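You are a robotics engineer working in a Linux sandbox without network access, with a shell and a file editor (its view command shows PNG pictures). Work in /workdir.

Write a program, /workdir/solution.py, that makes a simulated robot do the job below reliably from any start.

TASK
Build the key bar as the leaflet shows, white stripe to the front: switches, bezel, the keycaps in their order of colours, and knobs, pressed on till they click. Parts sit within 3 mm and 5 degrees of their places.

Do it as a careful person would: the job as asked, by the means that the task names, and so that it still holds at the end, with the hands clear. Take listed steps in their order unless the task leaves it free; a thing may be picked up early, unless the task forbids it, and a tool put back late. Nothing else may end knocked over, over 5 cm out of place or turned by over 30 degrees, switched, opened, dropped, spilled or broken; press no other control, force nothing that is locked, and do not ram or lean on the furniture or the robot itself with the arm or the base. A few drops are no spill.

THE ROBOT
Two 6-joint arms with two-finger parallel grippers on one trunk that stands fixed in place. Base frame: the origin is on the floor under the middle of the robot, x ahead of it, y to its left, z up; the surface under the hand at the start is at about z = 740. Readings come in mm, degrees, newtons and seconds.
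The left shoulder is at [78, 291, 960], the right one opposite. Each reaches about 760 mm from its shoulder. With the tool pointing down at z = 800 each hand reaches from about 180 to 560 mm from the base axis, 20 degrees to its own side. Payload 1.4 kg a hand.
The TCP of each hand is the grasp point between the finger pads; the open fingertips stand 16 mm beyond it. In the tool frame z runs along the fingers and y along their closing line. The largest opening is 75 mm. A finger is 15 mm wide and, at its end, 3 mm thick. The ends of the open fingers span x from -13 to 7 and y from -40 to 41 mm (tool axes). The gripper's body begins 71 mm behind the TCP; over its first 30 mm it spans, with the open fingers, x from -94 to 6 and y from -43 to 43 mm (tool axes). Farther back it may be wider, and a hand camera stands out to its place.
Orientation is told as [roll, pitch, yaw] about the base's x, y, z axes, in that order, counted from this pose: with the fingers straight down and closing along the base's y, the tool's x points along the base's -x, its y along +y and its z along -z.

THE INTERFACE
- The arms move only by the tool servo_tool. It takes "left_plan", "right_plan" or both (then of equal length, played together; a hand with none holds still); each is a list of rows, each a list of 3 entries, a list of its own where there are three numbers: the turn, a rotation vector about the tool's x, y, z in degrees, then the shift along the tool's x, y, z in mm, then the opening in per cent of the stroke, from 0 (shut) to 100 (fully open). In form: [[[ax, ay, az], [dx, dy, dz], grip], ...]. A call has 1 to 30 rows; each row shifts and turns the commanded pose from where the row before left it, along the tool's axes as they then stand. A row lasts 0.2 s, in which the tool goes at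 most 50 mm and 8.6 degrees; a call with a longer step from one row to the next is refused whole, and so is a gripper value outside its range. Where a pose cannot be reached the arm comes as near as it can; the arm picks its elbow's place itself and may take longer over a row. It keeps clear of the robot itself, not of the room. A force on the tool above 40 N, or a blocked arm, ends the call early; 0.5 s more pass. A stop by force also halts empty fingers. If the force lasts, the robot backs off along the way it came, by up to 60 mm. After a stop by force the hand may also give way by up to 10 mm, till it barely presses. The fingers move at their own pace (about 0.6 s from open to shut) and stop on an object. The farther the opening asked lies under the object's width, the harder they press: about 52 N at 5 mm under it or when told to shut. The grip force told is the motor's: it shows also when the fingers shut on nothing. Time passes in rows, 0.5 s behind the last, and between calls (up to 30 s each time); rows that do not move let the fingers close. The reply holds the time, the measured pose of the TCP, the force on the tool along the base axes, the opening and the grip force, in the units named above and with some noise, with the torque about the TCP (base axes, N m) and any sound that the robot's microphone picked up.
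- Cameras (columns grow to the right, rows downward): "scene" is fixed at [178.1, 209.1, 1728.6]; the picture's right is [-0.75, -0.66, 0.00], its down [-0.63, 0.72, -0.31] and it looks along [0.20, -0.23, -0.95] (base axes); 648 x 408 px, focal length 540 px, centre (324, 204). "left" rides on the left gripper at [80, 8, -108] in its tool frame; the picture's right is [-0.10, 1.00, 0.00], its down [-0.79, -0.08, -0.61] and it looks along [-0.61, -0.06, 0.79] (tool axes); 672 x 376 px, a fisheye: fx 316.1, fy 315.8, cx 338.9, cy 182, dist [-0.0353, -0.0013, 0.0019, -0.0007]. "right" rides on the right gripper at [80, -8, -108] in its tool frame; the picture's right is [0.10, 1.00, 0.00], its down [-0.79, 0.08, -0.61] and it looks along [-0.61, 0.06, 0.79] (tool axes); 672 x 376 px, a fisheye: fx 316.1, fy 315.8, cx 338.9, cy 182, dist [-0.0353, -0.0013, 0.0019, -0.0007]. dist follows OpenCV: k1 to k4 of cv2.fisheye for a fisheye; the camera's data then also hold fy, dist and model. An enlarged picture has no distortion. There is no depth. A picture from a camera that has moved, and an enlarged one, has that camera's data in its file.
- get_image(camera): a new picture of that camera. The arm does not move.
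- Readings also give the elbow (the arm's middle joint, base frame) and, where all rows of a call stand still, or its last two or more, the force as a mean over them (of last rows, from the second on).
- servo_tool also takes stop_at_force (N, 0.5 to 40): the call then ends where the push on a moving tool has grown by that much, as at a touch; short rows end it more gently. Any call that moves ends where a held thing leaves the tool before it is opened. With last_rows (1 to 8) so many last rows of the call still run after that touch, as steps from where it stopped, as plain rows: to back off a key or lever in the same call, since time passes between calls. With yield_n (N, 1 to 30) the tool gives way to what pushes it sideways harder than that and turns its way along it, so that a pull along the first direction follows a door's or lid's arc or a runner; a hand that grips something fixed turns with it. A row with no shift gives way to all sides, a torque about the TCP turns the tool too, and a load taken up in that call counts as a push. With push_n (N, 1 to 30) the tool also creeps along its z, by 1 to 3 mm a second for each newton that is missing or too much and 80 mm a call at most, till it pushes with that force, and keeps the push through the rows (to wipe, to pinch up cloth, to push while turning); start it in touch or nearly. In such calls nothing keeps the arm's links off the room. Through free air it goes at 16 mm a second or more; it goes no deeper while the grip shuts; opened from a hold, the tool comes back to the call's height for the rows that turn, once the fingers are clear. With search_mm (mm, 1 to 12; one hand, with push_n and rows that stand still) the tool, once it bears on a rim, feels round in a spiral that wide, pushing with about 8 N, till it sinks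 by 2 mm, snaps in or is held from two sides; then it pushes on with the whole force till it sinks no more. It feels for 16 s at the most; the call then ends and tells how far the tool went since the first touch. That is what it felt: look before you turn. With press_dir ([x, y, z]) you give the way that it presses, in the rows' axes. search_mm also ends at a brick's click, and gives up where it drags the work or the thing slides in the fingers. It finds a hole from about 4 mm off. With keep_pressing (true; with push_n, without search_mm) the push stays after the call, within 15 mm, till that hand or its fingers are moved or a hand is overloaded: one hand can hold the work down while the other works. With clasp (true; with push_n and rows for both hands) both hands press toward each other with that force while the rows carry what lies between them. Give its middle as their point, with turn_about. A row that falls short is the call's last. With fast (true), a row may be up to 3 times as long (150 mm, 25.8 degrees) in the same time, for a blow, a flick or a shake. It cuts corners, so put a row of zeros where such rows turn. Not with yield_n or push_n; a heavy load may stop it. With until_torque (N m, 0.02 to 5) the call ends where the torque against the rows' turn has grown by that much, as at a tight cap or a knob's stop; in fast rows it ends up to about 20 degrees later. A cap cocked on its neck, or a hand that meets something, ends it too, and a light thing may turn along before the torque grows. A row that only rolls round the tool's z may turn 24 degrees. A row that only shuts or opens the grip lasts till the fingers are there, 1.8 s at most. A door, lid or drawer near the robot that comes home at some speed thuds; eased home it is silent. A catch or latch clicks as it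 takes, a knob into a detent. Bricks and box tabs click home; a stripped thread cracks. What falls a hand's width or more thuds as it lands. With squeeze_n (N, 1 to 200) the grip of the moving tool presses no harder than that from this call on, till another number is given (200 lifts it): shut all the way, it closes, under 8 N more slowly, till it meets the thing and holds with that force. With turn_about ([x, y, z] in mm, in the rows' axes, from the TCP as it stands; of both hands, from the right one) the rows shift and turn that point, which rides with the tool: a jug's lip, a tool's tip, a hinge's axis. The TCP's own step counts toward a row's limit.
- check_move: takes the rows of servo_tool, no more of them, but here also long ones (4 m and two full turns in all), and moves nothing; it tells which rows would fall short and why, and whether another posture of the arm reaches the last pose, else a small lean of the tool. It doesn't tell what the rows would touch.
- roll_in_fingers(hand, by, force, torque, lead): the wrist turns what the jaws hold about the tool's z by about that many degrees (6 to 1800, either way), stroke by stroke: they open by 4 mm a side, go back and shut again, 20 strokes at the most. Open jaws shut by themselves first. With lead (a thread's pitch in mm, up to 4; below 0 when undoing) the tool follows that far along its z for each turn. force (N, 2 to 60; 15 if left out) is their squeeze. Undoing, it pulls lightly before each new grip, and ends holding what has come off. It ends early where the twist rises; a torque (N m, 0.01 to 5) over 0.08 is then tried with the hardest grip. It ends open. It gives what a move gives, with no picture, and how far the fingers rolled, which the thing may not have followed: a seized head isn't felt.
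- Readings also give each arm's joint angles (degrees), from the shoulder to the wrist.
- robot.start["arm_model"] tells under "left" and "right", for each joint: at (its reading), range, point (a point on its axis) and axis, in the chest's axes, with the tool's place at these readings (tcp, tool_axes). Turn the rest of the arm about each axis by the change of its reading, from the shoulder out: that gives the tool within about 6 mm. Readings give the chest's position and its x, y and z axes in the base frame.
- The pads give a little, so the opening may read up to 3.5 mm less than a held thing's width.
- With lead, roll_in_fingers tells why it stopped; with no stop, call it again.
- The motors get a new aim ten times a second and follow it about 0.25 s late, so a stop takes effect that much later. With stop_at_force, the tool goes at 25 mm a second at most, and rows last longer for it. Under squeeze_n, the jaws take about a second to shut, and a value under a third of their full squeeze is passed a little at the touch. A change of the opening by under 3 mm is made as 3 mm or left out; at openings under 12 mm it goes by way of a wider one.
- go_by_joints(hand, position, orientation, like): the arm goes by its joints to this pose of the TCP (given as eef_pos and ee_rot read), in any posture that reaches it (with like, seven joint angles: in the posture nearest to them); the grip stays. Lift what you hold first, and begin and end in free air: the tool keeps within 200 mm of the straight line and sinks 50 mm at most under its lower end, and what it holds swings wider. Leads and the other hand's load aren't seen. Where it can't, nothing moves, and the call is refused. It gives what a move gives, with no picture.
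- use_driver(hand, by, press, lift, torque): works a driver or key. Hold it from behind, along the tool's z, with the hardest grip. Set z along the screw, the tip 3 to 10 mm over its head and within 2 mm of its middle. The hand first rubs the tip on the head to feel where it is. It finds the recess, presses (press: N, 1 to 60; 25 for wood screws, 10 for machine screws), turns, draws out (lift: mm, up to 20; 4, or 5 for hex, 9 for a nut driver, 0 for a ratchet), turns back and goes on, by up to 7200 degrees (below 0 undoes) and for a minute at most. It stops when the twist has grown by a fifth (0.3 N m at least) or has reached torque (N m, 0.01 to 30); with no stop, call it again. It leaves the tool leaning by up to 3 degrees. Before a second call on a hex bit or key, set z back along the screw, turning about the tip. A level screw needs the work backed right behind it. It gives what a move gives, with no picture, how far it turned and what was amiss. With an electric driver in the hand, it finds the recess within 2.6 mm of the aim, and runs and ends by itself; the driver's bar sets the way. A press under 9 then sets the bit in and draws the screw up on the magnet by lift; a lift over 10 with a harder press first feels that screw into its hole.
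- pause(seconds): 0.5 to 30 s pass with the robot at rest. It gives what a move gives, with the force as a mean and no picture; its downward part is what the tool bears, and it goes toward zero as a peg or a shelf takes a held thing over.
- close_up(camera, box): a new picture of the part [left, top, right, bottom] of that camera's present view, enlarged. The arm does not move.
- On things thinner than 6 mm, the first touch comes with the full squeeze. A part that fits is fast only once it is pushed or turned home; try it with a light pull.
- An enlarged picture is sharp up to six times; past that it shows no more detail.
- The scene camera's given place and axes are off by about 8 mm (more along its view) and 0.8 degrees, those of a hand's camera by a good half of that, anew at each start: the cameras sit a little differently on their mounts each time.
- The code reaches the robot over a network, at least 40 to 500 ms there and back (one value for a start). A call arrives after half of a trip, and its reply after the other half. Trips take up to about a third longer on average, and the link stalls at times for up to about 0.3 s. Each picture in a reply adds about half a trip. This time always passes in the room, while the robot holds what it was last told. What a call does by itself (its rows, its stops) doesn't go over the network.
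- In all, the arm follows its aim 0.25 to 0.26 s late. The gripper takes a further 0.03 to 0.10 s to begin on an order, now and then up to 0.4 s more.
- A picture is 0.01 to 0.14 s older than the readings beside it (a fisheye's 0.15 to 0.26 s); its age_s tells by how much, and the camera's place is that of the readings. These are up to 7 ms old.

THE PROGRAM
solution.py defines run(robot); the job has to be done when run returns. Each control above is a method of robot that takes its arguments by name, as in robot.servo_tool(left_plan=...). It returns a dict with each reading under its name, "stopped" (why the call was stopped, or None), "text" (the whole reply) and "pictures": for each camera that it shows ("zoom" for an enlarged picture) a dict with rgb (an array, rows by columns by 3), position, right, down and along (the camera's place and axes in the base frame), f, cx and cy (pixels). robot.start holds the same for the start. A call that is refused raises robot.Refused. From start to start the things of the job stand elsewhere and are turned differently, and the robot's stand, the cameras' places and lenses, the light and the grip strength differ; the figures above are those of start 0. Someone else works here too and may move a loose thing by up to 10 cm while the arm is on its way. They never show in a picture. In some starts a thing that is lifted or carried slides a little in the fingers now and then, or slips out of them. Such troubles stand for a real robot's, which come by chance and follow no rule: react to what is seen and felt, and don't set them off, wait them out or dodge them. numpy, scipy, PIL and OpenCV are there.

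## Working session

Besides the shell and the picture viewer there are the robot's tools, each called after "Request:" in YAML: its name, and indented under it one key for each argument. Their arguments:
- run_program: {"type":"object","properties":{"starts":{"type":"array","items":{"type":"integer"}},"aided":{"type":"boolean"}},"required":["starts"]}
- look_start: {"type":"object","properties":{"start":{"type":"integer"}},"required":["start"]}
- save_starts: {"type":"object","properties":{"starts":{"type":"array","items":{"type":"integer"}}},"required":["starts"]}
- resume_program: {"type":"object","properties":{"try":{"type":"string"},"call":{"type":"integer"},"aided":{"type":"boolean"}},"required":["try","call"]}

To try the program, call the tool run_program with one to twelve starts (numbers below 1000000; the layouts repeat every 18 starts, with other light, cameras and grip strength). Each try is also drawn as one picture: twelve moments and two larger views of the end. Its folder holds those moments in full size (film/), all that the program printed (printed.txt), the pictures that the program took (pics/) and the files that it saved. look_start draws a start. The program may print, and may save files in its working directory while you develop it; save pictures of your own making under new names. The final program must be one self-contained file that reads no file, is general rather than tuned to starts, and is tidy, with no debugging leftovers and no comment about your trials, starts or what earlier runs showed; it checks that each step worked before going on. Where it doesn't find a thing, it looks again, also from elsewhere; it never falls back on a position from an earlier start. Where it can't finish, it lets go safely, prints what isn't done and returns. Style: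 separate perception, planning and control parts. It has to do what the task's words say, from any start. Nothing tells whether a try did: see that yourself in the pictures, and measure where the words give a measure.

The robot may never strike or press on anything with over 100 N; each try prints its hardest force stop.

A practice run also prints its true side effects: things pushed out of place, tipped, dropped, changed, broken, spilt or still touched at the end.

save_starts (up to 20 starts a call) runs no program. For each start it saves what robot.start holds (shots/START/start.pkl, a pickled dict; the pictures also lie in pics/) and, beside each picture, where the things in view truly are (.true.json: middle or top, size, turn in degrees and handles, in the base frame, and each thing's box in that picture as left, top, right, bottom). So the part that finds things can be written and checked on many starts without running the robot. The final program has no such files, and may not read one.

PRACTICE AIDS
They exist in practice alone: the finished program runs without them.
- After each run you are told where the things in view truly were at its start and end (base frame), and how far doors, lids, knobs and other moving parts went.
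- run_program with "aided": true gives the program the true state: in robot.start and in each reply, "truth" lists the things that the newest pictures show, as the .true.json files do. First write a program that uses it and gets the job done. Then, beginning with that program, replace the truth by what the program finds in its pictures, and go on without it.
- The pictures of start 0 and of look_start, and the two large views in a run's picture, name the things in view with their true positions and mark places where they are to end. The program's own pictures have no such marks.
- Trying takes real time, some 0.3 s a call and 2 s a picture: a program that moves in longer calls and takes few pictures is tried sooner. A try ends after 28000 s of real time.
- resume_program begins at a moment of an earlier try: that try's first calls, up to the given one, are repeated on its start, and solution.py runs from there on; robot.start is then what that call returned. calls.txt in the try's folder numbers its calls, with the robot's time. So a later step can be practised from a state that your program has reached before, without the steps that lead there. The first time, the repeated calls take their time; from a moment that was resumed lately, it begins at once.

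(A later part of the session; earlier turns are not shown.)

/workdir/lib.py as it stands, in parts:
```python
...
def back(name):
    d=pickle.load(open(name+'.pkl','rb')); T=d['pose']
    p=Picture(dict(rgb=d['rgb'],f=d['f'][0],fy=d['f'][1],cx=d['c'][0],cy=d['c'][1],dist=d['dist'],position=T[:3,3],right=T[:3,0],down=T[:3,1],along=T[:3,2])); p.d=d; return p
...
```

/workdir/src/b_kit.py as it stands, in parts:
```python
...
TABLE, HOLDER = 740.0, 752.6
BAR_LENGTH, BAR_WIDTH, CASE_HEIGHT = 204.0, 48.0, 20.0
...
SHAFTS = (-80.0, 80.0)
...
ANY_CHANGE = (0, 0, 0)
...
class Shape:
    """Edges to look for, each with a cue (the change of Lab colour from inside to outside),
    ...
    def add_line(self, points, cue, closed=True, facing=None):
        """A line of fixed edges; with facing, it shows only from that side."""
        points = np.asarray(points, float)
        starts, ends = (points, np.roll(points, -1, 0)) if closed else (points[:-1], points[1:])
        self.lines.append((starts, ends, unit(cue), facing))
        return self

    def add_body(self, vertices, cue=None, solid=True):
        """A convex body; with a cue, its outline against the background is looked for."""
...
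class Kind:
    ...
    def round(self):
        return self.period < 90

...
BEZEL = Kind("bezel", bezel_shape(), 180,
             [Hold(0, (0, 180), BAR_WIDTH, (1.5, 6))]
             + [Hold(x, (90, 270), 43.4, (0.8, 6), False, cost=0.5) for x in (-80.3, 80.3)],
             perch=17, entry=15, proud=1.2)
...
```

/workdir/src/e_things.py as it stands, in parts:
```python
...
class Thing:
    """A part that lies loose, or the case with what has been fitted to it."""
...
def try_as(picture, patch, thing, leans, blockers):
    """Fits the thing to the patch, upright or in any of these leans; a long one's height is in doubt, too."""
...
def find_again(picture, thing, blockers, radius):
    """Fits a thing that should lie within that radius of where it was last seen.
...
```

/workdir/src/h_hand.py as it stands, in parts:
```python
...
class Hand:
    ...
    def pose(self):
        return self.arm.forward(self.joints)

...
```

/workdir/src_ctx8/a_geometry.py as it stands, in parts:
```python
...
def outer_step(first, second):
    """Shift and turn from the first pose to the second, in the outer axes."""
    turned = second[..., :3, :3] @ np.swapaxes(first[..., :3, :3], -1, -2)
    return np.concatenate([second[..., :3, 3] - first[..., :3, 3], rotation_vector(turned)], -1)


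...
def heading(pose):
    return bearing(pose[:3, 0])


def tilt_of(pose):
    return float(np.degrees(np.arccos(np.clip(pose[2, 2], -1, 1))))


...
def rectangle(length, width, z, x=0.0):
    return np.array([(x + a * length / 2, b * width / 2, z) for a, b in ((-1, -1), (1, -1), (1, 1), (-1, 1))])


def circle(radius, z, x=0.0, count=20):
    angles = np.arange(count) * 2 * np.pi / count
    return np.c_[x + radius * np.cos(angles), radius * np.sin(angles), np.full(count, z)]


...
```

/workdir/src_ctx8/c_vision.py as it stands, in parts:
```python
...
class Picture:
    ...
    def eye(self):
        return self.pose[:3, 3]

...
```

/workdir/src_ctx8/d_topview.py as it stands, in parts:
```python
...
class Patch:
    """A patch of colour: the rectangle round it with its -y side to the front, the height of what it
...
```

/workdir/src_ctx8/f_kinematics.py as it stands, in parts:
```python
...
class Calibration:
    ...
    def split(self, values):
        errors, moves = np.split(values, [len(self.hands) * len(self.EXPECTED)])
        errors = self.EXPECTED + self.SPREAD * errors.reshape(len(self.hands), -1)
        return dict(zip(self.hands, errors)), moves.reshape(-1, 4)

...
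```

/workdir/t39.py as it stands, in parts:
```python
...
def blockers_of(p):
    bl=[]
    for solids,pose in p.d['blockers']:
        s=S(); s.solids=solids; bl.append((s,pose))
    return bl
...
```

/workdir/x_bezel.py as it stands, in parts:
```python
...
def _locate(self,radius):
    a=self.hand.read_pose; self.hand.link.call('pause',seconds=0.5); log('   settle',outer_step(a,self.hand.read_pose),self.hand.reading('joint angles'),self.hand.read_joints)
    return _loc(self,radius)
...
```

```bash
cd /workdir && cat src/g_planner.py
```

```text
# ======================================================================================
# Planning: where to work, and how to take each part there
# ======================================================================================

TILTS = (0, 10, 20, 30, 40, 48, 51, 54, 57, -10, -20, -30)
PAD = np.array([point for point in lattice(np.arange(-30, 8), [0], np.arange(-10, 17))
                if point[0] >= -4 - (16 - point[2]) * 0.89])


def grip_pose(x, angle, tilt, heights):
    """The tool in a level frame: the fingertips end at the lower height, and what touches has its middle at x."""
    tilted = POINTING_DOWN @ turn(y=-tilt)
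    pad = carry(tilted, PAD)
    rise = heights[0] - pad[:, 2].min()
    middle = pad[pad[:, 2] + rise < heights[1], 0].mean()
    return shift(x) @ turn(z=angle) @ shift(-middle, 0, rise) @ tilted


def level_poses(xs, ys, yaws):
    """Poses on the table for all these places and turns."""
    places = lattice(xs, ys, [TABLE])
    poses = np.tile([turn(z=yaw) for yaw in yaws], (len(places), 1, 1))
    poses[:, :3, 3] = np.repeat(places, len(yaws), 0)
    return poses


def lying(shape, tip=(0, 0, 0)):
    """The shape tipped by that turn, with its middle over the origin and its lowest corner at the origin's height."""
    pose = turn(*tip) @ shift(*-shape.middle)
    return shift(z=-carry(pose, shape.corners)[:, 2].min()) @ pose


def spine_of(kind):
    """Points along the middle of a part, and how far it reaches from them."""
    return (lattice(np.linspace(-85, 85, 11), [0], [0]), 26.0) if kind.long else (np.zeros((1, 3)), 12.0)


@dataclass(eq=False)
class Grip:
    """One way to take a thing; `pose` is the tool's in the thing's level frame."""
    hand: object
    hold: Hold
    tilt: float
    pose: np.ndarray
    cost: float = 0.0

    @property
    def opening(self):
        return self.hold.width + self.hold.play

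    @property
    def final(self):
        return self.hold.final and abs(self.tilt) <= 20


@dataclass
class Move:
    """Take the thing with this grip and bring it to the goal; `last` tells whether that is its place."""
    cost: float
    grip: Grip
    goal: np.ndarray
    last: bool


class Planner:
    """Costs have no unit: setting a thing down to take it anew costs REGRIP, and what cannot be done is infinite."""

    REGRIP, MOVE_CASE = 3.0, 8.0
    SPOTS = (np.arange(270, 640, 22), np.arange(-420, 440, 22))
    ALIKE = (25, 25, 2, 7, 4, 12)

    def __init__(self, hands, scene, failed_grips):
        """The failed grips are poses of the tool that others are to be preferred to."""
        self.hands, self.scene, self.failed_grips = hands, scene, failed_grips

    def obstacles(self, *without):
        """Maps of heights with ever more room round each obstacle, and the price of not clearing each."""
        heights = self.scene.heights(without)
        return [(cv2.dilate(heights, cv2.getStructuringElement(cv2.MORPH_ELLIPSE, (cells, cells))), price)
                for cells, price in ((1, np.inf), (5, 6.0), (11, 1.5))]

    @staticmethod
    def reach_costs(hand, tools, stretch=0.0):
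        """A pose may be that much out of easy reach, at a high price."""
        room = hand.arm.room(tools)
        lifted = np.minimum(room, hand.arm.room(shift(z=30) @ tools))
        costs = 0.07 * np.maximum(25 - lifted, 0) + 0.3 * np.maximum(12 - room, 0)
        return costs + np.select([room < 2 - stretch, room < 2], [np.inf, 15 - room], 0)

    def stance_costs(self, grip, tools, obstacles, stretch=0.0):
        costs = self.reach_costs(grip.hand, tools, stretch)
        able = np.isfinite(costs)
        points = carry_each(tools[able], gripper_points(grip.opening))
        cells = cells_of(points)
        for heights, price in obstacles:
            costs[able] += np.where((points[..., 2] > heights[cells] + 0.3).all(1), 0, price)
        return costs

    def all_grips(self, holds, tilts):
        """Steep tilts cost most, since they bring the camera close to the table."""
        return [Grip(hand, hold, tilt, grip_pose(hold.x, angle, tilt, hold.heights),
                     hold.cost + abs(tilt) / 25 + max(tilt - 48, 0) / 2)
                for hold in holds for angle in hold.turns for tilt in tilts for hand in self.hands]

    def grips_for(self, thing, *without):
        """The ways in which the thing can be taken where it lies, the best first."""
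        obstacles, frame = self.obstacles(thing, *without), thing.frame
        grips = self.all_grips(thing.holds, TILTS)
        for grip in grips:
            tool = frame @ grip.pose
            failures = sum((np.abs(outer_step(tool, failed)) < self.ALIKE).all() for failed in self.failed_grips)
            grip.cost += self.stance_costs(grip, tool[None], obstacles, 8)[0] + 2 * failures ** 2
        return sorted((grip for grip in grips if np.isfinite(grip.cost)), key=lambda grip: grip.cost)

    def hindrance(self, thing):
        """If the fingers cannot get at the thing, a neighbour that has to make way."""
        if self.grips_for(thing):
            return None
        others = sorted(set(self.scene.things) - {thing},
                        key=lambda other: np.linalg.norm(other.corners - thing.middle, axis=1).min() - 50 * other.kind.long)
        return next((other for other in sorted(others[:5], key=lambda other: other.kind.long)
                     if self.grips_for(thing, other) and self.grips_for(other)), None)

    def best_goal(self, kind, grip, place, obstacles):
        """The cost of the best way to hold a part in its place with the fingers across the bar, and its pose then."""
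        turns = np.array([turn(z=angle) for angle in ([0] if kind is CASE else range(0, 360, kind.period))])
        askew = 1 - np.abs((turns @ grip.pose)[:, 1, 1])
        costs = self.stance_costs(grip, place @ turns @ grip.pose, obstacles) + np.where(askew < 0.2, 5 * askew, np.inf)
        return costs.min() + (grip.tilt / 11) ** 2, place @ turns[costs.argmin()]

    def passable(self, thing, move):
        """Whether the arm can swing the thing to the goal within its joints' limits and past the leaflet."""
        arm, held = move.grip.hand.arm, inverse(thing.frame @ move.grip.pose) @ thing.pose
        cargo = carry(held, thing.shape.corners)
        tools = np.array(arm.route(thing.pose @ inverse(held), move.goal @ inverse(held), cargo))
        joints, points = arm.joints_for(tools), carry_each(tools, cargo)
        return (((joints > arm.limits[:, 0] - 2) & (joints < arm.limits[:, 1] + 2)).all()
                and (self.scene.fixtures[cells_of(points)] < np.maximum(points[..., 2] - 10, TRAVEL_HEIGHT - 20)).all())

    def direct_moves(self, thing, grips, place):
        obstacles, moves = self.obstacles(thing, self.scene.bar), []
        for grip in grips:
            if grip.final:
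                cost, goal = self.best_goal(thing.kind, grip, place, obstacles)
                moves.append(Move(grip.cost + cost, grip, goal, True))
        return moves

    def free_spots(self, thing, place):
        """Level poses at which the thing has room on the mat, also with the case in the place it is to take."""
        spots = level_poses(*self.SPOTS, range(0, 360, 15))
        spine, radius = spine_of(thing.kind)
        room = self.scene.room_on_mat([thing], -5)
        if thing.kind is not CASE:
            room = np.minimum(room, distances_to(footprint(carry(place, CASE.shape.corners))) - 10)
        spare = room[cells_of(carry_each(spots, spine))].min(1) - radius
        return spots[spare > 14], 0.04 * np.maximum(36 - spare[spare > 14], 0)

    def onward_costs(self, thing, poses, place, obstacles):
        """What it would cost to take the thing upright from each pose to its place."""
        costs, at_place = np.full(len(poses), np.inf), self.obstacles(thing, self.scene.bar)
        holds = [Hold(hold.x, QUARTERS if len(hold.turns) > 4 else hold.turns, hold.width, hold.heights)
                 for hold in thing.kind.holds if hold.final]
        for grip in self.all_grips(holds, (0, 15)):
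            placing = self.best_goal(thing.kind, grip, place, at_place)[0]
            if np.isfinite(placing):
                costs = np.minimum(costs, grip.cost + placing + self.stance_costs(grip, poses @ grip.pose, obstacles))
        return costs

    @staticmethod
    def tips_for(thing, grip):
        """How the thing may be tipped when it is let go: a little, or onto its side if it lies on its head."""
        if thing.upright:
            return [grip.pose[:3, 1] * angle for angle in ((0, 15) if grip.tilt > 35 else (0,))]
        angles = (0, 12, 24) if tilt_of(thing.pose) < 120 else thing.kind.tipped[0] + np.array([0, 15])
        return [(0, angle, 0) for angle in angles]

    def righting_costs(self, thing, spots, obstacles):
        """What it would cost to raise a tipped thing that lies as it does now, but at each of these spots."""
        costs = np.full(len(spots), 8 * self.REGRIP)
        for grip in self.all_grips(thing.holds, TILTS):
            points = carry(inverse(thing.pose) @ thing.frame @ grip.pose, gripper_points(grip.opening))
            tips = [norm(tip) % 90 for tip in self.tips_for(thing, grip)
                    if carry(lying(thing.shape, tip), points)[:, 2].min() > 0.5]
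            if tips:
                costs = np.minimum(costs, grip.cost + min(tips) / 12
                                   + self.stance_costs(grip, spots @ grip.pose, obstacles))
        return costs

    def staging_moves(self, thing, grips, place, case):
        """Moves that set the thing down where it is better to take; a tipped one is raised if that can be done."""
        shape = thing.shape if thing.kind is CASE else thing.kind.shape
        obstacles, (spots, staging) = self.obstacles(thing), self.free_spots(thing, case)
        staging += self.REGRIP + np.linalg.norm(spots[:, :2, 3] - thing.middle[:2], axis=1) / 300
        onward = np.minimum(self.onward_costs(thing, spots @ lying(shape), place, obstacles),
                            6 * self.REGRIP + np.linalg.norm(spots[:, :2, 3] - place[:2, 3], axis=1) / 30)
        unraised = None if thing.upright else 14 * self.REGRIP + self.righting_costs(thing, spots, obstacles)
        moves = []
        for grip in grips[:12 if thing.upright else None]:
            tool = inverse(thing.pose) @ thing.frame @ grip.pose
            ways = [(lying(shape, tip), onward + norm(tip) / 12) for tip in self.tips_for(thing, grip)]
            for pose, later in ways + ([] if thing.upright else [(inverse(thing.frame) @ thing.pose, unraised)]):
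                goals = spots @ pose
                costs = grip.cost + staging + later + self.stance_costs(grip, goals @ tool, obstacles)
                moves += [Move(costs[index], grip, goals[index], False) for index in np.argsort(costs)[:8]]
        return moves

    def cheapest(self, thing, moves):
        ranked = sorted((move for move in moves if np.isfinite(move.cost)), key=lambda move: move.cost)
        return next((move for move in ranked if self.passable(thing, move)), None)

    def move_for(self, thing, place, enough):
        """The next move that brings the thing to its place; a direct one is taken if it costs less than enough."""
        grips = self.grips_for(thing)
        moves = self.direct_moves(thing, grips, place)
        move = self.cheapest(thing, moves)
        if move is None or move.cost > enough:
            move = self.cheapest(thing, moves + self.staging_moves(thing, grips, place, self.scene.bar.pose))
        if move is None:
            raise Setback(f"no way was found to move the {thing.kind.name}")
        return move

    def move_aside(self, thing, case, grips=None):
        """A move that sets the thing down clear of that pose of the case."""
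        seats = [seat.pose for seat in SEATS if seat.kind is thing.kind] or [shift()]
        move = self.cheapest(thing, self.staging_moves(thing, grips or self.grips_for(thing), case @ seats[0], case))
        if move is None:
            raise Setback(f"no place was found for the {thing.kind.name}")
        return move

    def handiest(self, kind, place):
        """The loose thing of this kind that is easiest to bring to the place; one on top of the bar goes first."""
        things = [thing for thing in self.scene.loose if thing.kind is kind]
        things = [thing for thing in things if thing.support > HOLDER + 2] or things
        if not things:
            raise Setback(f"the next {kind.name} was not found")
        return min(things, key=lambda thing: min(
            (move.cost for move in self.direct_moves(thing, self.grips_for(thing), place)), default=np.inf))

    def stance_over(self, place, height):
        """A hand and its pose for the fingertips to stand that high over a place on the bar."""
        grips = self.all_grips([Hold(0, (0, 180), 0, (height, height + 1))], (0, 15))
        grip = min(grips, key=lambda grip: grip.cost + self.reach_costs(grip.hand, place @ grip.pose))
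        return grip.hand, grip.pose

    def in_the_way(self, cases):
        """For each loose thing, which of these poses of the case it is in the way of."""
        spine, radius = spine_of(CASE)
        cells = cells_of(carry_each(cases, spine))
        return {thing: distances_to(footprint(thing.corners))[cells].min(1) < radius + 24 for thing in self.scene.loose}

    def fitting_costs(self, cases, seat):
        """What it would cost to fit the seat's part with the case in each of these poses."""
        takes = [grip for thing in self.scene.loose if thing.kind is seat.kind
                 for grip in self.grips_for(thing) if grip.final and grip.tilt == 0]
        hold = seat.kind.holds[0]
        costs = [self.reach_costs(grip.hand, cases @ seat.pose @ grip.pose)
                 + min([take.cost for take in takes if take.hand is grip.hand] + [self.REGRIP])
                 for grip in self.all_grips([Hold(0, (0, 180), hold.width, hold.heights)], [0])]
        return np.min(costs, 0)

    def work_spot(self, seats):
        """Where the case should lie for these seats to be filled; None if it is best left where it is."""
        bar = self.scene.bar
        cases = level_poses(*(np.arange(line[0], line[-1], 10) for line in self.SPOTS), [STRIPE_TO_FRONT]) @ shift(z=CASE_HEIGHT)
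        spine, radius = spine_of(CASE)
        spare = self.scene.room_on_mat(self.scene.things, 7)[cells_of(carry_each(cases, spine))].min(1) - radius
        moving = self.MOVE_CASE * (1 if len(seats) == len(SEATS) and not faces_front(bar.pose) else 3)
        costs = moving + np.where(spare < 16, np.inf, 0.1 * np.maximum(36 - spare, 0))
        for thing, blocked in self.in_the_way(cases).items():
            costs += np.where(blocked, self.REGRIP if thing.support == TABLE and not thing.kind.long else np.inf, 0)
        grips = self.all_grips(CASE.holds[:1], [0])
        costs += np.min([self.reach_costs(grip.hand, cases @ grip.pose) for grip in grips], 0)
        cases = np.concatenate([cases, bar.pose[None]])
        costs = np.r_[costs, 0 if faces_front(bar.pose) else np.inf] + sum(self.fitting_costs(cases, seat) for seat in seats)
        log("work spot", P(cases[costs.argmin()]), costs.min().round(1), "stay", costs[-1].round(1))  #DEV
        if not np.isfinite(costs.min()):
            raise Setback("no place was found to work at")
        return cases[costs.argmin()] if costs.min() < costs[-1] else None


class Seeker:
    """Where to aim a part at its seat. Sight is a little off, and each landing that misses tells where not."""

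    SPOTS = lattice(np.arange(-3, 3.1, 0.25), np.arange(-3, 3.1, 0.25))
    DOUBT, CAPTURE, SCATTER = (0.9, 0.6), 0.8, 0.5

    def __init__(self):
        self.odds = np.exp(-0.5 * np.sum((self.SPOTS / self.DOUBT) ** 2, axis=1))

    def missed_at(self, offset):
        self.odds *= 1 - 0.8 * np.exp(-(np.linalg.norm(self.SPOTS - offset, axis=1) / self.CAPTURE) ** 4)

    @property
    def aim(self):
        apart = np.linalg.norm(self.SPOTS[:, None] - self.SPOTS, axis=2)
        return self.SPOTS[np.argmax(np.exp(-0.5 * (apart / self.SCATTER) ** 2) @ self.odds)]


def faces_front(case):
    return abs(wrapped(heading(case) - STRIPE_TO_FRONT)) < 4 and tilt_of(case) < 5


def side_views(hands, case):
    """Hands with poses from which their cameras see a long side of the case, the best first."""
    stations = lattice(np.arange(220, 500, 60), np.arange(-20, 70, 14), (900, 980), (0, 20), (-90, -45, 0, 45, 90))
    gripper, spine, ranked = gripper_shape(0), carry(case, spine_of(CASE)[0]), []
    for hand in hands:
        tools = np.array([hand.arm.station(*station) for station in stations])
        for tool in tools[hand.arm.room(tools) > 10]:
            camera = tool @ hand.mount
            eye, aim = carry(inverse(case), camera[:3, 3]), unit(carry(inverse(camera), case[:3, 3]))
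            slant = (abs(eye[1]) - BAR_WIDTH / 2) / norm(eye)
            shown = unhidden(camera[:3, 3], spine, [(gripper, tool)]).mean()
            ranked.append((min(slant, 0.6) + shown - norm(eye) / 2000 - max(0.8 - aim[2], 0) * 4, hand, tool))
    return [(hand, tool) for _, hand, tool in sorted(ranked, key=lambda entry: -entry[0])]
```

```bash
cd /workdir && cat src/f_kinematics.py src/h_hand.py
```

```text
# ======================================================================================
# Planning: the arms' kinematics and their calibration
# ======================================================================================

class Kinematics:
    """One arm: a turning base, three parallel joints, and a wrist that swings and rolls."""

    JOINTS = [0, 1, 3, 4, 5, 6]
    LEVEL = np.array([0.0, 0.0, 90.0, 0.0, 90.0, 0.0])
    STIFFNESS = np.radians([80.0, 80.0, 80.0, 10.0, 10.0, 10.0])

    def __init__(self, start, side):
        model = start["arm_model"][side]
        self.footing = np.eye(4)
        chest = make_pose(start["chest position"], from_axes(start["chest axes"]))
        self.limits = np.array(model["range"])[self.JOINTS]
        self.reference = np.array(model["at"])[self.JOINTS]
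        self.points = carry(chest, np.array(model["point"])[self.JOINTS])
        self.axes = np.array([chest[:3, :3] @ unit(axis) for axis in np.array(model["axis"])[self.JOINTS]])
        self.tool = chest @ make_pose(model["tcp"], from_axes(model["tool_axes"]))
        self.tool, self.points, self.axes = self.chain(self.LEVEL)
        self.reference = self.LEVEL
        self.base, shoulder, elbow, wrist, swing = self.points[:5]
        self.shoulder = np.array([shoulder[0] - self.base[0], shoulder[2]])
        self.upper_arm, self.forearm = norm(elbow - shoulder), norm(wrist - elbow)
        self.forearm_rise = np.arctan2(wrist[2] - elbow[2], wrist[0] - elbow[0])
        self.wrist_link = swing[0] - wrist[0]
        self.wrist_centre = carry(inverse(self.tool), [swing[0], swing[1], wrist[2]])
        self.signs = np.sign([self.axes[0, 2], self.axes[4, 2], self.axes[5, 0]])

    def chain(self, joints):
        """The tool's pose, and each joint's point and axis."""
        link, points, axes = self.footing, [], []
        for point, axis, angle in zip(self.points, self.axes, joints - self.reference):
            points.append(carry(link, point))
            axes.append(link[:3, :3] @ axis)
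            spin = rotation(axis * angle)
            link = link @ make_pose(point - spin @ point, spin)
        return link @ self.tool, np.array(points), np.array(axes)

    def forward(self, joints):
        return self.chain(joints)[0]

    def solve(self, poses):
        """Joint angles for one pose or an array of them, and the reach that is to spare (mm)."""
        poses = inverse(self.footing) @ np.asarray(poses)
        centre = poses[..., :3, :3] @ self.wrist_centre + poses[..., :3, 3]
        x, y = centre[..., 0] - self.base[0], centre[..., 1] - self.base[1]
        yaw = np.arctan2(y, x)
        turned = poses[..., :3, :3] @ self.tool[:3, :3].T
        cos, sin = np.cos(yaw)[..., None], np.sin(yaw)[..., None]
        ahead = cos * turned[..., 0, :] + sin * turned[..., 1, :]
        aside = cos * turned[..., 1, :] - sin * turned[..., 0, :]
        pitch = np.arctan2(-turned[..., 2, 0], ahead[..., 0])
        out = np.hypot(x, y) - self.shoulder[0] - self.wrist_link * np.cos(pitch)
        rise = centre[..., 2] - self.shoulder[1] + self.wrist_link * np.sin(pitch)
        longest = self.upper_arm + self.forearm - 2
        span = np.minimum(np.hypot(out, rise), longest)
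        cosine = (span ** 2 - self.upper_arm ** 2 - self.forearm ** 2) / (2 * self.upper_arm * self.forearm)
        bend = np.arccos(np.clip(cosine, -1, 1))
        lean = np.arctan2(out, rise) - np.arctan2(self.forearm * np.sin(bend),
                                                  self.upper_arm + self.forearm * np.cos(bend))
        elbow = bend + self.forearm_rise - np.pi / 2
        joints = np.stack([self.signs[0] * yaw, lean, elbow, pitch - lean - elbow,
                           self.signs[1] * np.arcsin(np.clip(aside[..., 0], -1, 1)),
                           self.signs[2] * np.arctan2(-aside[..., 2], aside[..., 1])], -1)
        return np.degrees(joints) + self.LEVEL, longest - np.hypot(out, rise)

    def room(self, poses):
        """How far each pose is from the nearest limit, in degrees of a joint or mm of reach."""
        joints, spare = self.solve(poses)
        to_limits = np.minimum(joints - self.limits[:, 0], self.limits[:, 1] - joints).min(-1)
        return np.minimum(to_limits, spare)

    def joints_for(self, poses):
        return self.solve(poses)[0]

    def yielding(self, joints, force, point=(0, 0, 16)):
        """How far the joints' aims have to lead for the tool to push with that force at that point."""
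        tool, points, axes = self.chain(joints)
        return np.cross(axes, carry(tool, point) - points) @ np.asarray(force, float) / 1000 / self.STIFFNESS

    def station(self, radius, inward, height, tilt, roll):
        """A pose of the tool at that distance from the arm's base, swung inward and tilted outward."""
        side = np.sign(self.base[1])
        return (shift(*self.base[:2]) @ turn(z=-side * inward) @ shift(radius, 0, height)
                @ turn(z=side * roll) @ POINTING_DOWN @ turn(y=-tilt))

    @staticmethod
    def vertical(pose, rise, pace=20.0):
        count = int(abs(rise) / pace) + 1
        return [shift(z=rise * step / count) @ pose for step in range(1, count + 1)] if abs(rise) > 1 else []

    def swing(self, first, last, pace=40.0):
        """Poses along an arc round the arm's base; what is level at both ends stays level."""
        ends = np.array([first[:3, 3], last[:3, 3]]) - self.base * (1, 1, 0)
        polar = np.array([(norm(end[:2]), bearing(end), end[2]) for end in ends])
        rolls = [wrapped(bearing(pose[:3, 1]) - 90 - angle) + angle for pose, angle in zip((first, last), polar[:, 1])]
        yaw = rolls[1] - rolls[0]
        lean = own_step(turn(z=yaw) @ first, last)[3:]
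        count = int(max(norm(ends[1] - ends[0]), 6.5 * abs(yaw), 6.5 * norm(lean)) / pace) + 1
        poses = []
        for share in np.arange(1, count + 1) / count:
            radius, angle, height = polar[0] + share * (polar[1] - polar[0])
            position = carry(shift(*self.base[:2]) @ turn(z=angle), (radius, 0, height))
            poses.append(make_pose(position, rotation(UP * yaw * share) @ first[:3, :3] @ rotation(lean * share)))
        return poses

    def route(self, start, end, points):
        """Poses along a way that rises till these points of the tool clear all parts, swings across, and sinks."""
        first, last = (shift(z=max(TRAVEL_HEIGHT - carry(pose, points)[:, 2].min(), 0)) @ pose for pose in (start, end))
        return (self.vertical(start, first[2, 3] - start[2, 3]) + self.swing(first, last)
                + self.vertical(last, end[2, 3] - last[2, 3]))


TRAVEL_HEIGHT = TABLE + 60


class Calibration:
    """Finds how each arm's joints and footing differ from their readings.

    It goes by the hand cameras' views of the things that are one of a kind and lie level on the table,
    and of the bezel, whose height is less sure.
    """

    EXPECTED = np.array([0, 0, 0, 0, 0, 0, 0, 0, 2, 0, -1.1])
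    SPREAD = np.array([1, 1.5, 1.5, 2.5, 2.5, 2.5, 7, 4, 3, 0.4, 0.4])

    def __init__(self, hands, views):
        self.hands, self.views, self.marks = hands, views, {}
        rows = [self.row_for(index, sighting) for index, view in enumerate(views) for sighting in view.sightings
                if tilt_of(sighting.thing.pose) < 15 and sighting.thing.kind not in (SWITCH, KNOB)
                and sighting.fit.support > (0.7 if sighting.thing.kind is BEZEL else 0.8)]
        if not rows:
            raise Setback("none of the parts is in view")
        self.view_index, self.mark_index, self.seen, self.weights = (np.array(column) for column in zip(*rows))
        self.freedom = np.array([(500, 500, 8 if kind is BEZEL else 0.2, 500) for kind in self.marks])

    def row_for(self, index, sighting):
        thing, kind = sighting.thing, sighting.thing.kind
        mark = self.marks.setdefault(kind, settled(thing.shape, levelled(thing.pose), sighting.picture.eye, thing.support))
        apart = heading(mark) - heading(thing.pose)
        scatter = np.diag([1, 1, 1] + [0.3 if kind.long else 3] * 3) ** 2
        covariance = 0.5 * np.linalg.inv(sighting.fit.information) + scatter
        covariance[:3, :3] += sighting.doubt(0.003, 0.015)
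        return (index, list(self.marks).index(kind), sighting.seen @ turn(z=apart - wrapped(apart, kind.period)),
                np.linalg.inv(np.linalg.cholesky(covariance)))

    @staticmethod
    def footing(hand, errors):
        return make_pose(hand.model.base + errors[6:9], (*errors[9:], 0)) @ shift(*-hand.model.base)

    def split(self, values):
        errors, moves = np.split(values, [len(self.hands) * len(self.EXPECTED)])
        errors = self.EXPECTED + self.SPREAD * errors.reshape(len(self.hands), -1)
        return dict(zip(self.hands, errors)), moves.reshape(-1, 4)

    def misfits(self, values, tolerance):
        """In standard deviations; a sighting that is off by more than the tolerance counts ever less."""
        errors, moves = self.split(values)
        tools = np.array([self.footing(view.hand, errors[view.hand])
                          @ view.hand.model.forward(view.read_joints + errors[view.hand][:6]) for view in self.views])
        marks = np.array([moved(mark, np.array([x, y, z, 0, 0, angle]))
                          for mark, (x, y, z, angle) in zip(self.marks.values(), moves)])
        steps = outer_step(marks[self.mark_index], tools[self.view_index] @ self.seen)
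        misfits = (self.weights @ steps[..., None])[..., 0]
        squares = np.sum(misfits ** 2, axis=1, keepdims=True) / tolerance ** 2 + 1e-9
        tempered = misfits * np.sqrt(np.log1p(squares) / squares)
        return np.r_[values[:-moves.size], (moves / self.freedom).ravel(), tempered.ravel()]

    def apply(self):
        values = np.zeros(len(self.hands) * len(self.EXPECTED) + self.freedom.size)
        for tolerance in (40, 4):
            values = least_squares(self.misfits, values, max_nfev=15, args=(tolerance,)).x
        for hand, errors in self.split(values)[0].items():
            hand.offsets, hand.arm.footing = errors[:6], self.footing(hand, errors)
            log("calibration", hand.side, errors, len(self.seen), self.misfits(values, 1e4)[-6 * len(self.seen):].reshape(-1, 6).std(0))  #DEV
        save_calibration(self)  #DEV
# ======================================================================================
# Control: one hand with its camera
# ======================================================================================

class Link:
    """The robot, its latest readings, and how often something was heard to snap home."""

    def __init__(self, robot):
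        self.robot, self.readings, self.snaps = robot, robot.start, 0

    def call(self, name, **arguments):
        try:
            reply = getattr(self.robot, name)(**arguments)
        except self.robot.Refused as refusal:
            raise Setback(f"{name} was refused: {refusal}") from refusal
        self.readings = {**self.readings, **reply}
        sounds = " ".join(line for line in reply["text"].splitlines() if line.startswith("heard"))
        self.snaps += "snap" in sounds or "click" in sounds
        log_call(name, arguments, reply)  #DEV
        return reply


class Hand:
    """Poses and joint angles are the true ones as far as known: the readings plus the calibrated offsets."""

    STROKE = 75.0
    DRAG = np.array([0.28, 0.7, 0.55, 0.5, 0.4, 0.5])
    SIDEWAYS = np.array([True, False, False, False, True, True])
    LOOSE = np.array([0, 0, 0, 0, 0.9, 0.7])
    RUN_UP = 24.0

    def __init__(self, link, side):
        start = link.robot.start
        self.link, self.side = link, side
        self.model, self.arm = Kinematics(start, side), Kinematics(start, side)
        self.offsets = np.zeros(6)
        self.command, self.opening, self.load = self.read_pose, self.STROKE, 0.0
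        self.fisheye = Picture(start["pictures"][side])
        self.mount = inverse(self.read_pose) @ self.fisheye.pose
        self.trims = defaultdict(lambda: np.zeros(3))
        self.cargo = np.zeros((0, 3))

    def reading(self, name):
        return self.link.readings[f"{self.side}_{name}"]

    @property
    def read_pose(self):
        turned = Rotation.from_euler("xyz", self.reading("ee_rot"), degrees=True).as_matrix()
        return make_pose(self.reading("eef_pos"), turned) @ POINTING_DOWN

    @property
    def read_joints(self):
        return self.model.joints_for(self.read_pose)

    @property
    def joints(self):
        return self.read_joints + self.offsets

    @property
    def pose(self):
        return self.arm.forward(self.joints)

    @property
    def width(self):
        return self.reading("gripper_width")

    @property
    def push(self):
        """How hard the tool bears down."""
        return self.reading("force")[2]

    @property
    def blockers(self):
        return [(gripper_shape(self.width), self.pose)]

    def look(self, point=None, size=None):
        """The camera's whole view, or an enlarged one of that size (mm) round the point."""
        self.fisheye.pose = self.pose @ self.mount
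        if point is None:
            data = self.link.call("get_image", camera=self.side)["pictures"][self.side]
        else:
            half = np.clip(size * self.fisheye.scale_at(point) / 2, 30, 186)
            centre = np.clip(self.fisheye.project(point), half, self.fisheye.size - half)
            box = np.r_[centre - half, centre + half].round().astype(int).tolist()
            data = self.link.call("close_up", camera=self.side, box=box)["pictures"]["zoom"]
        return Picture(data, self.fisheye.pose)

    def align_camera(self):
        """Finds how the camera sits on the hand from its view of the open fingers; tells whether that worked."""
        tool = self.pose
        fit = search_shape(self.look(tool[:3, 3], 125), gripper_shape(self.width), [tool],
                           prior_of((8, 8, 8), (0.5, 0.5, 0.5)), radius=10)
        log("camera", self.side, own_step(tool, fit.pose), round(fit.support, 2))  #DEV
        if fit.support > 0.6:
            self.mount = inverse(fit.pose) @ tool @ self.mount
        return fit.support > 0.6

    def bearing_up(self, joints, load):
        """How far the joints' aims have to lead for the arm to bear up that load at the cargo's middle."""
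        return self.arm.yielding(joints, load * UP, self.cargo.sum(0) / max(len(self.cargo), 1))

    def rows_for(self, aims):
        """Rows that send the joints through these aims, one each unless the step is too long for that."""
        rows, command = [], self.command
        for aim in aims:
            leading = aim - self.offsets + self.bearing_up(aim, self.load)
            goal = self.model.forward(np.clip(leading, *(self.model.limits + (0.3, -0.3)).T))
            step = own_step(command, goal)
            for remaining in range(int(max(norm(step[:3]) / 45, norm(step[3:]) / 8)) + 1, 0, -1):
                step = own_step(command, goal) / remaining
                rows.append([step[3:].tolist(), step[:3].tolist(), 100 * self.opening / self.STROKE])
                command = command @ make_pose(step[:3], step[3:])
        return rows

    def send(self, rows, **options):
        for first in range(0, len(rows), 30):
            plan = rows[first:first + 30]
            reply = self.link.call("servo_tool", **{f"{self.side}_plan": plan}, **options)
            if reply["stopped"] or "now the measured" in reply["text"]:
                self.command = self.read_pose
                lost = "left the tool" in reply["text"]
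                raise (Setback if lost else Bump)(f"the {self.side} arm {reply['stopped']}")
            for turned, shifted, _ in plan:
                self.command = self.command @ make_pose(shifted, turned)

    def play(self, aims, **options):
        self.send(self.rows_for(aims), **options)

    def follow(self, poses, **options):
        """Goes through these poses, each joint leading by as much as its friction holds it back.
        Where the elbow is nearly straight it has to turn a lot, and is given more time."""
        way, lead, aims = [self.joints], np.zeros(6), []
        for joints in self.arm.joints_for(poses):
            pace = np.interp(joints[2], (30, 60), (4, 12))
            way += list(np.linspace(way[-1], joints, int(abs(joints - way[-1])[2] / pace) + 2)[1:])
        for behind, joints in zip(way, way[1:]):
            lead = np.clip(lead + joints - behind, -self.DRAG, self.DRAG)
            aims.append(joints + lead)
        self.play(aims + aims[-1:], **options)

    def set_opening(self, opening, **options):
        """Moves the fingers alone; the joints' aims are first set where the joints stand, so that they stay."""
        rows = self.rows_for([self.joints])
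        self.opening = min(opening, self.STROKE)
        self.send(rows + [[[0, 0, 0], [0, 0, 0], 100 * self.opening / self.STROKE]], **options)

    def rise(self, height, pace=20.0, **options):
        """Straight up by that much, or as far as the arm reaches."""
        self.follow(self.arm.vertical(self.pose, height, pace), **options)

    def hoist(self, height):
        """Lifts the cargo; a heavy one's weight is corrected by how far the arm falls short."""
        top = shift(z=height) @ self.pose
        self.rise(height)
        short = top[2, 3] - self.pose[2, 3]
        log("   hoist short", round(short, 1))  #DEV
        if self.load and short > 10:
            per_newton = outer_step(self.pose, self.arm.forward(self.joints + self.bearing_up(self.joints, 1)))[2]
            self.load += min((short - 5) / per_newton, 2.5)
            self.rise(short)

    def travel(self, target):
        """Goes to the target: up till the hand and its cargo clear all parts, across, and down."""
        self.follow(self.arm.route(self.pose, target, np.vstack([gripper_points(self.width), self.cargo])))

    def lower(self, target, to_touch, point=(0, 0, 16)):
        """Comes straight down on the target, and learns from how far that point of the tool misses.

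        The way down is brisk, since slow joints stick and jump. The joints that act sideways are set
        before it, the wrist's only if they are well off; the base makes up for their rest.
        """
        now, spot = self.joints, carry(target, point)
        trim = self.trims[to_touch, round(tilt_of(target @ POINTING_DOWN) / 30), self.load > 0]
        outward = unit((spot - self.arm.base) * (1, 1, 0))
        axes = np.array([outward, np.cross(UP, outward), UP])
        aim = shift(*(trim @ axes)) @ target
        goal = self.arm.joints_for(aim)
        kept = np.where(np.abs(now - goal) < self.LOOSE, now - goal, 0)
        aside = (carry(self.arm.forward(goal + kept), point) - carry(aim, point)) @ axes[1]
        kept[0] = -self.arm.signs[0] * np.degrees(aside / ((spot - self.arm.base) @ outward))
        wanted = goal + kept - now
        kick = self.SIDEWAYS * self.DRAG * np.sign(wanted) * (np.abs(wanted) > 0.04)
        way = [self.arm.joints_for(shift(z=height) @ aim) + kept for height in (self.RUN_UP, 16, 9, 4, 0)]
        lead = ~self.SIDEWAYS * self.DRAG * 0.7 * np.sign(way[-1] - way[0])
        ending = [self.arm.joints_for(shift(z=-4) @ aim) + kept + lead] if to_touch else [way[-1] + lead, way[-1]]
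        self.play([now + way[0] - way[1] - lead, way[0] - lead + kick, way[0] - lead + kick]
                  + [joints + lead for joints in way] + ending)
        miss = axes @ (carry(self.pose, point) - spot)
        if to_touch:
            miss[2] = max(miss[2], 0) if self.push < 2.5 else -1.0 * (self.push > 9)
        trim[:] = np.clip(trim - 0.5 * np.clip(miss, -5, 5), -9, 9)
        log("      trim", miss, trim)  #DEV

    def press(self, forces, point=(0, 0, 16), depth=0.0):
        """Sinks by the depth and pushes straight down, ever harder, till something snaps home."""
        snaps, force = self.link.snaps, 0.0
        if depth > 2.5:
            with suppress(Bump):
                self.rise(-depth - 0.1, 4)
        start = self.pose

        def aims(pushes, share):
            joints = self.arm.joints_for(shift(z=share * np.clip(self.pose[2, 3] - start[2, 3], -7, 0)) @ start)
            return [joints + self.arm.yielding(joints, -push * UP, point) for push in pushes]

        try:
            for goal in forces:
                if self.link.snaps == snaps:
                    self.play(aims((force / 2 + goal / 2, goal, goal), 1.0))
                    force = goal
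        except Bump:
            force = 2.0
        self.play(aims((force / 2, 1.0), 0.5))
```

```bash
cd /workdir && cat t39.py t40.py x_bezel.py lib.py devhooks.py lg.sh st.py
```

```text
exec(open('lib.py').read())
LOG_TO_STDOUT=False; SHOTS=False
def log(*a): pass
class S: pass
def blockers_of(p):
    bl=[]
    for solids,pose in p.d['blockers']:
        s=S(); s.solids=solids; bl.append((s,pose))
    return bl
for f in sorted(glob.glob('runs/03[6-8]_*/*_locate.pkl')+glob.glob('runs/04*/*_locate.pkl')):
    p=back(f[:-4])
    if p.d['kind']!='bezel' or p.eye[2]<775: continue
    g=p.d['guess']; bl=blockers_of(p)
    th=Thing(BEZEL,BEZEL.shape,g,HOLDER); t=time.time()
    fit=find_again(p,th,bl,14)
    print(f[5:-11],'was',outer_step(g,p.d['poses'][0])[[0,1,2,5]],'now',outer_step(g,fit.pose)[[0,1,2,5]],round(fit.support,2),round(fit.merit),round(time.time()-t,1))
exec(open('t39.py').read().split('for f in sorted')[0])
ims=[]
for f in ('runs/040_start9/171_locate','runs/040_start27/098_locate'):
    p=back(f); g=p.d['guess']; bl=blockers_of(p); T=p.d['poses'][0]
    ray=unit(carry(T,(-80,0,0))-p.eye)
    fits=[]
    for d in range(-24,9,4):
        s=shift(*ray*d)@T
        fit=fit_shape(p,BEZEL.shape,s,prior_of((14,14,6),(0.7,0.7,8)),bl,1.0)
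        print(d,outer_step(g,fit.pose),round(fit.support,2),round(fit.merit)); fits.append(fit)
    for q in (T,max(fits,key=lambda f:f.merit).pose):
        ims.append(cv2.resize(overlay(p,[(BEZEL.shape,q)],bl,400)[100:280,0:450],None,fx=3,fy=3,interpolation=cv2.INTER_CUBIC)[::-1,::-1])
cv2.imwrite('view/b.png',np.vstack(ims[:2]))
_lc=log_call
def log_call(name,a,r):
    _lc(name,a,r)
    if name=='close_up' and r.get('truth'):
        for t in r['truth']:
            if 'bezel' in t['name']: log('   TRUTH',t['name'],t.get('centre'),t.get('yaw'))
def run(robot):
    job=Job(robot)
    for attempt in range(3):
        try:
            if job.in_doubt:
                job.scene=job.look_over_table(); job.planner=Planner(job.crew.hands,job.scene,job.failed_grips)
            bezel=[t for t in job.scene.loose if t.kind is BEZEL][0]
            log('SEAT 6')
            move=job.planner.move_for(bezel,shift(400,0,760)@turn(z=-90),3)
            job.take(bezel,move.grip).set_down(move.goal)
            log('DONE'); break
        except Setback as e:
            log('SETBACK',e); job.in_doubt=not isinstance(e,Replan); job.free_hands()
_loc=Handling.locate
def _locate(self,radius):
    a=self.hand.read_pose; self.hand.link.call('pause',seconds=0.5); log('   settle',outer_step(a,self.hand.read_pose),self.hand.reading('joint angles'),self.hand.read_joints)
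    return _loc(self,radius)
Handling.locate=_locate
import pickle, sys, time, os, json, glob
exec(open('/workdir/devhooks.py').read())
for _f in sorted(glob.glob('/workdir/src/*.py')):
    exec(compile(open(_f).read(),_f,'exec'))
np.set_printoptions(precision=2,suppress=True,linewidth=170)
def back(name):
    d=pickle.load(open(name+'.pkl','rb')); T=d['pose']
    p=Picture(dict(rgb=d['rgb'],f=d['f'][0],fy=d['f'][1],cx=d['c'][0],cy=d['c'][1],dist=d['dist'],position=T[:3,3],right=T[:3,0],down=T[:3,1],along=T[:3,2])); p.d=d; return p
def truth(start):
    out=[]
    for f in sorted(glob.glob(f'/workdir/shots/{start%18}/pics/*.true.json')):
        d=json.load(open(f)); d=d if isinstance(d,list) else d['things']
        for t in d:
            if not any(t['name']==o['name'] and t['centre']==o['centre'] for o in out): out.append(t)
    return out
def true_pose(t):
    z=dict(case=760,bezel=753,switch=752,keycap=740,knob=740)[t['name'].split()[-1]]
    return make_pose((*t['centre'][:2],z),(0,0,t['yaw']))
def raw(run,call):
    f=glob.glob(f'/workdir/runs/{run}/pics/{call:03d}_*.png')[0]; d=json.load(open(f[:-4]+'.json'))
    d['rgb']=cv2.imread(f)[...,::-1].copy(); return Picture(d)
def overlay(p,items,bl=(),most=900):
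    im=p.rgb[...,::-1].copy()
    for shape,pose in items:
        e=visible_edges(p,shape,pose,bl,most=most)
        for q in e.in_picture(p,pose)[0]: cv2.circle(im,(int(q[0]*16-8),int(q[1]*16-8)),12,(255,0,255),-1,cv2.LINE_AA,4)
    return im
def raw(run,shot):
    """raw picture behind overlay number `shot`"""
    j=cv2.imread(glob.glob(f'/workdir/runs/{run}/{shot:03d}_*.jpg')[0]); small=lambda im:cv2.resize(im,(24,24),interpolation=cv2.INTER_AREA).astype(float)
    c=f'/workdir/runs/{run}/thumbs.pkl'
    if not os.path.exists(c): pickle.dump({f:small(cv2.imread(f)) for f in glob.glob(f'/workdir/runs/{run}/pics/*.png')},open(c,'wb'))
    th=pickle.load(open(c,'rb')); s=small(j); f=min(th,key=lambda f:np.median(np.abs(th[f]-s))+0.2*np.abs(th[f]-s).mean())
    d=json.load(open(f[:-4]+'.json')); d['rgb']=cv2.imread(f)[...,::-1].copy(); p=Picture(d); p.file=f; return p
import pickle as _pickle, time as _time
import numpy as np, cv2
np.set_printoptions(precision=2,suppress=True,linewidth=250)
_log=None; _N=[0]; LOG_TO_STDOUT=False; SHOTS=True
def log(*a):
    global _log
    if LOG_TO_STDOUT: return print(*a)
    if _log is None: _log=open('log.txt','a')
    print(*a,file=_log,flush=True)
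def draw(pic,items,bl=()):
    im=pic.rgb[...,::-1].copy()
    for shape,pose in items:
        e=visible_edges(pic,shape,pose,bl,most=250)
        if not len(e): continue
        for p in e.in_picture(pic,pose)[0]: cv2.circle(im,(int(p[0]*16-8),int(p[1]*16-8)),14,(255,0,255),-1,cv2.LINE_AA,4)
    return im
def keep(name,p,**k): _pickle.dump(dict(rgb=p.rgb,f=p.focal,c=p.centre,dist=p.distortion,pose=p.pose,**k),open(name+'.pkl','wb'))
def shot(tag,p,items=(),bl=(),full=False,**k):
    if not SHOTS: return
    _N[0]+=1; name=f'{_N[0]:03d}_{tag}'; log('   >',name)
    cv2.imwrite(name+'.jpg',draw(p,items,bl),[1,85])
    if full:
        if 'patch' in k: q=k['patch']; k['patch']=(q.pose,q.size,q.support,[c.name for c in q.kinds])
        keep(name,p,blockers=[(s.solids,T) for s,T in bl],poses=[T for _,T in items],**k)
def P(T): return f'{T[:3,3]} yaw {heading(T):.1f} tilt {tilt_of(T):.1f}'
def log_call(name,a,r):
    if name!='servo_tool': return
    side='left' if 'left_plan' in a else 'right'
    extra=[l for l in r['text'].split('\n') if l and not l.startswith(('left_','right_','chest','time_s','left joints allow','right joints allow','stops so far'))]
    log(f"      {r['time_s']:.1f} {side[0]} n{len(a[side+'_plan'])}",np.array(r[side+'_eef_pos']),'F',np.array(r.get(side+'_mean force',r[side+'_force'])).round(0),'w',r[side+'_gripper_width'],extra or '')
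def draw_scene(scene):
    h=scene.heights(); im=cv2.applyColorMap(np.clip((h-740)*5,0,255).astype(np.uint8),cv2.COLORMAP_JET); im[(h<741)&scene.ground]=230; im[(h<741)&~scene.ground]=120
    return im[::-1,::-1].copy()
def log_scene(scene):
    for t in scene.things: log('THING',t.kind.name,P(t.pose),t.support)
    if SHOTS:
        _N[0]+=1; cv2.imwrite(f'{_N[0]:03d}_scene.png',draw_scene(scene))
def save_scene(scene,hands):
    _N[0]+=1
    _pickle.dump(dict(things=[(t.kind.name,t.pose,t.support) for t in scene.things],fixtures=scene.fixtures.astype(np.float16),ground=scene.ground,cal=[(h.offsets,h.arm.footing) for h in hands]),open(f'{_N[0]:03d}_scene.pkl','wb'))
def save_calibration(c):
    _pickle.dump(dict(views=[(v.hand.side,v.read_joints) for v in c.views],marks=[(k.name,T) for k,T in c.marks.items()],rows=(c.view_index,c.mark_index,c.seen,c.weights)),open('calibration.pkl','wb'))
try: Job.SETBACKS_PER_STEP=5
except NameError: pass
def log_trouble(t):
    if not isinstance(t,Setback):
        import traceback; log('TRACEBACK',traceback.format_exc())
#!/bin/bash
# lg.sh dir [from-pattern] : compact log
f=$1/log.txt
grep -v '^      \|   >\|   seen\|   bottom\|stripe \|^THING\|edge \|^camera\|^calib' $f | sed 's/  */ /g; s/\[ /[/g; s/ tilt 0.0//' | cut -c1-150
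import sys,re,glob
for d in sys.argv[1:]:
    seat=None; out=[]; n=0; picks=0; force=''
    for l in open(d+'/log.txt'):
        if l.startswith('SEAT'):
            if seat is not None: out.append(f'{seat}:{picks}p{n}l{force}')
            seat=l.split()[1]; n=-1; picks=0; force=''
        elif 'SIGHT' in l: n+=1
        elif 'pick miss' in l: picks+=1
        elif 'snap' in l and l.startswith('      '): force+='@'+re.search(r'F \[.* (-?\d+)\.?\]',l).group(1)
        elif l.startswith('SETBACK'): force+='!'
    out.append(f'{seat}:{picks}p{n}l{force}'); print(d[-7:],' '.join(out))
```

```bash
cd /workdir && cat > t41.py <<'EOF'
exec(open('t39.py').read().split('for f in sorted')[0])
def variant(cue,top=None,T=5.3):
    faces = (0, T)
    shape = Shape().add_body([rectangle(BAR_LENGTH, BAR_WIDTH, z) for z in faces], cue, solid=False)
    if top is not None: shape.add_line(rectangle(BAR_LENGTH, BAR_WIDTH, T), top)
    shape.add_line(rectangle(117.2, 20.5, T), ANY_CHANGE)
    for x in SHAFTS:
        shape.add_line(circle(3.4, 6, x), (0.8, 0.3, 0.4))
    for side in (-1, 1):
        shape.add_body([rectangle(43.4, BAR_WIDTH, z, side * 80.3) for z in faces])
        shape.add_body([rectangle(BAR_LENGTH, 13.75, z) + (0, side * 17.125, 0) for z in faces])
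    return shape
C=(0.3,-1,-0.2)
V=[variant(C),variant(ANY_CHANGE),variant(C,ANY_CHANGE),variant(ANY_CHANGE,ANY_CHANGE)]
for f in sorted(glob.glob('runs/03[6-8]_*/*_locate.pkl')+glob.glob('runs/04*/*_locate.pkl')):
    p=back(f[:-4])
    if p.d['kind']!='bezel' or p.eye[2]<775: continue
    g=p.d['guess']; bl=blockers_of(p); out=[]
    for s in V:
        fit=find_again(p,Thing(BEZEL,s,g,HOLDER),bl,14)
        o=outer_step(g,fit.pose); out.append(f'{o[0]:5.1f}{o[1]:5.1f}{o[2]:5.1f} {fit.support:.2f}')
    print(f[5:-11].ljust(16),round(p.eye[2]),' | '.join(out))
EOF
python3 t41.py
```

```text
036_start11/191  822  -1.1 -0.3  0.2 0.70 |  -1.7 -0.3  0.5 0.91 |  -1.0 -0.3  0.2 0.80 |  -1.6 -0.3  0.5 0.95
037_start12/315  785 -28.0 -1.8  4.7 0.44 |  31.7 14.7 -2.8 0.54 |  11.7  9.5 -7.0 0.48 |  15.8  0.1 -8.6 0.48
037_start12/353  799  -1.8  3.6  2.2 0.67 |  -5.1  5.2  2.7 0.80 |  -3.6  4.9  2.4 0.72 |  -6.2  5.3  3.1 0.86
037_start16/218  824   0.2 -1.2  0.3 0.68 |  -0.5 -1.2  0.4 0.92 |  -0.0 -1.2  0.1 0.81 |  -0.5 -1.2  0.4 0.95
038_start12/193  794  -3.0 10.1  3.1 0.67 |  -8.8 11.1  4.4 0.93 |  -1.5 11.2  2.8 0.76 |  -9.3 11.2  4.6 0.92
038_start12/194  814 -10.8  3.1  2.2 0.56 | -13.9  4.1  3.6 0.67 |  -8.9 -2.6  1.2 0.63 | -12.4 -1.0  2.8 0.70
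038_start12/195  824  -6.6-10.1  2.8 0.70 |  -7.8-10.0  3.4 0.92 |  -5.9-10.2  2.5 0.76 |  -7.7-10.0  3.4 0.91
038_start12/287  779  -2.0  0.9 -0.1 0.72 |  -9.7 -0.1  0.9 0.94 |  -7.0  0.1  0.6 0.80 | -10.8 -0.1  1.1 0.94
038_start9/296   782  -3.3 -4.2  4.6 0.73 | -14.7 -5.3  6.1 0.95 | -11.7 -5.3  5.7 0.84 | -14.4 -5.3  6.1 0.97
038_start9/396   783   4.5 -3.2  2.4 0.69 | -10.4 -5.1  4.6 0.94 |  -4.0 -5.3  3.7 0.78 | -16.5 -5.2  5.6 0.95
040_start27/098  805   9.6 -3.7  0.7 0.61 |  -6.4 -2.8  4.9 0.93 |  -0.6 -3.1  3.1 0.77 |  -6.4 -2.9  4.9 0.93
040_start9/113   803   9.9 -4.0 -0.0 0.62 |  -6.8 -3.5  4.4 0.93 |  -2.5 -3.6  3.1 0.79 |  -6.8 -3.5  4.4 0.92
040_start9/171   803  10.0 -5.0  0.1 0.64 |  -6.6 -4.3  4.4 0.92 |  -1.3 -4.5  2.8 0.78 |  -6.5 -4.3  4.4 0.92
```

```bash
cd /workdir && cat > t42.py <<'EOF'
exec(open('t41.py').read().split('for f in sorted(glob')[0])
ims=[]; n=0
for f in sorted(glob.glob('runs/03[78]_*/*_seen.pkl')+glob.glob('runs/04*/*_seen.pkl')):
    p=back(f[:-4]); q=p.d['patch']
    if q[3]!=['bezel']: continue
    n+=1
    if n%3: continue
    bl=blockers_of(p); out=[]; patch=Patch(q[0],q[1],q[2],[BEZEL]); fits=[]
    for s in (V[0],V[1]):
        fit=try_as(p,patch,Thing(BEZEL,s,patch.pose,patch.support),[],bl); fits.append(fit)
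        o=fit.pose[:3,3]; out.append(f'{o[0]:6.1f}{o[1]:7.1f}{o[2]:6.1f} yaw {heading(fit.pose):6.1f} tilt {tilt_of(fit.pose):.1f} {fit.support:.2f}')
    print(f[5:-9].ljust(16),q[2],' | '.join(out))
EOF
timeout 560 python3 t42.py
```

```text
(no output)
```

```bash
cd /workdir && ls runs | tail -30; ls runs/038_start9/*_seen.pkl | wc -l; grep -h "seen.*bezel" runs/03[78]*/log.txt | awk '{print $(NF-6), $(NF-2)}' | sort | uniq -c | sort -k2,2 -k3,3n | awk '{printf "%s:%s(%s) ",$2,$3,$1}'; sed -i 's/if n%3: continue/pass/' t42.py; timeout 500 python3 t42.py
```

```text
036_start2
036_start3
036_start6
036_start8
037_start12
037_start13
037_start14
037_start15
037_start16
037_start17
037_start21
037_start23
037_start24
037_start28
037_start7
037_start9
038_start12
038_start13
038_start15
038_start36
038_start7
038_start9
039_start12
039_start27
039_start30
039_start45
039_start9
040_start27
040_start45
040_start9
80
740.0:0.72(2) 740.0:0.73(2) 740.0:0.74(1) 740.0:0.75(1) 740.0:0.76(3) 740.0:0.77(6) 740.0:0.78(2) 740.0:0.79(2) 740.0:0.8(3) 740.0:0.81(1) 752.6:0.74(1) 752.6:0.75(1) 752.6:0.76(7) 752.6:0.77(12) 752.6:0.78(17) 752.6:0.79(22) 752.6:0.8(18) 752.6:0.81(18) 752.6:0.82(6) 752.6:0.83(3) 752.6:0.84(4) 752.6:0.85(1) 752.6:0.86(1) 752.6:0.87(1) 752.6:0.89(2) 752.6:0.91(2) 752.6:0.92(2) 752.6:0.93(1) 752.6:0.96(1) 752.6:0.97(2) 
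```

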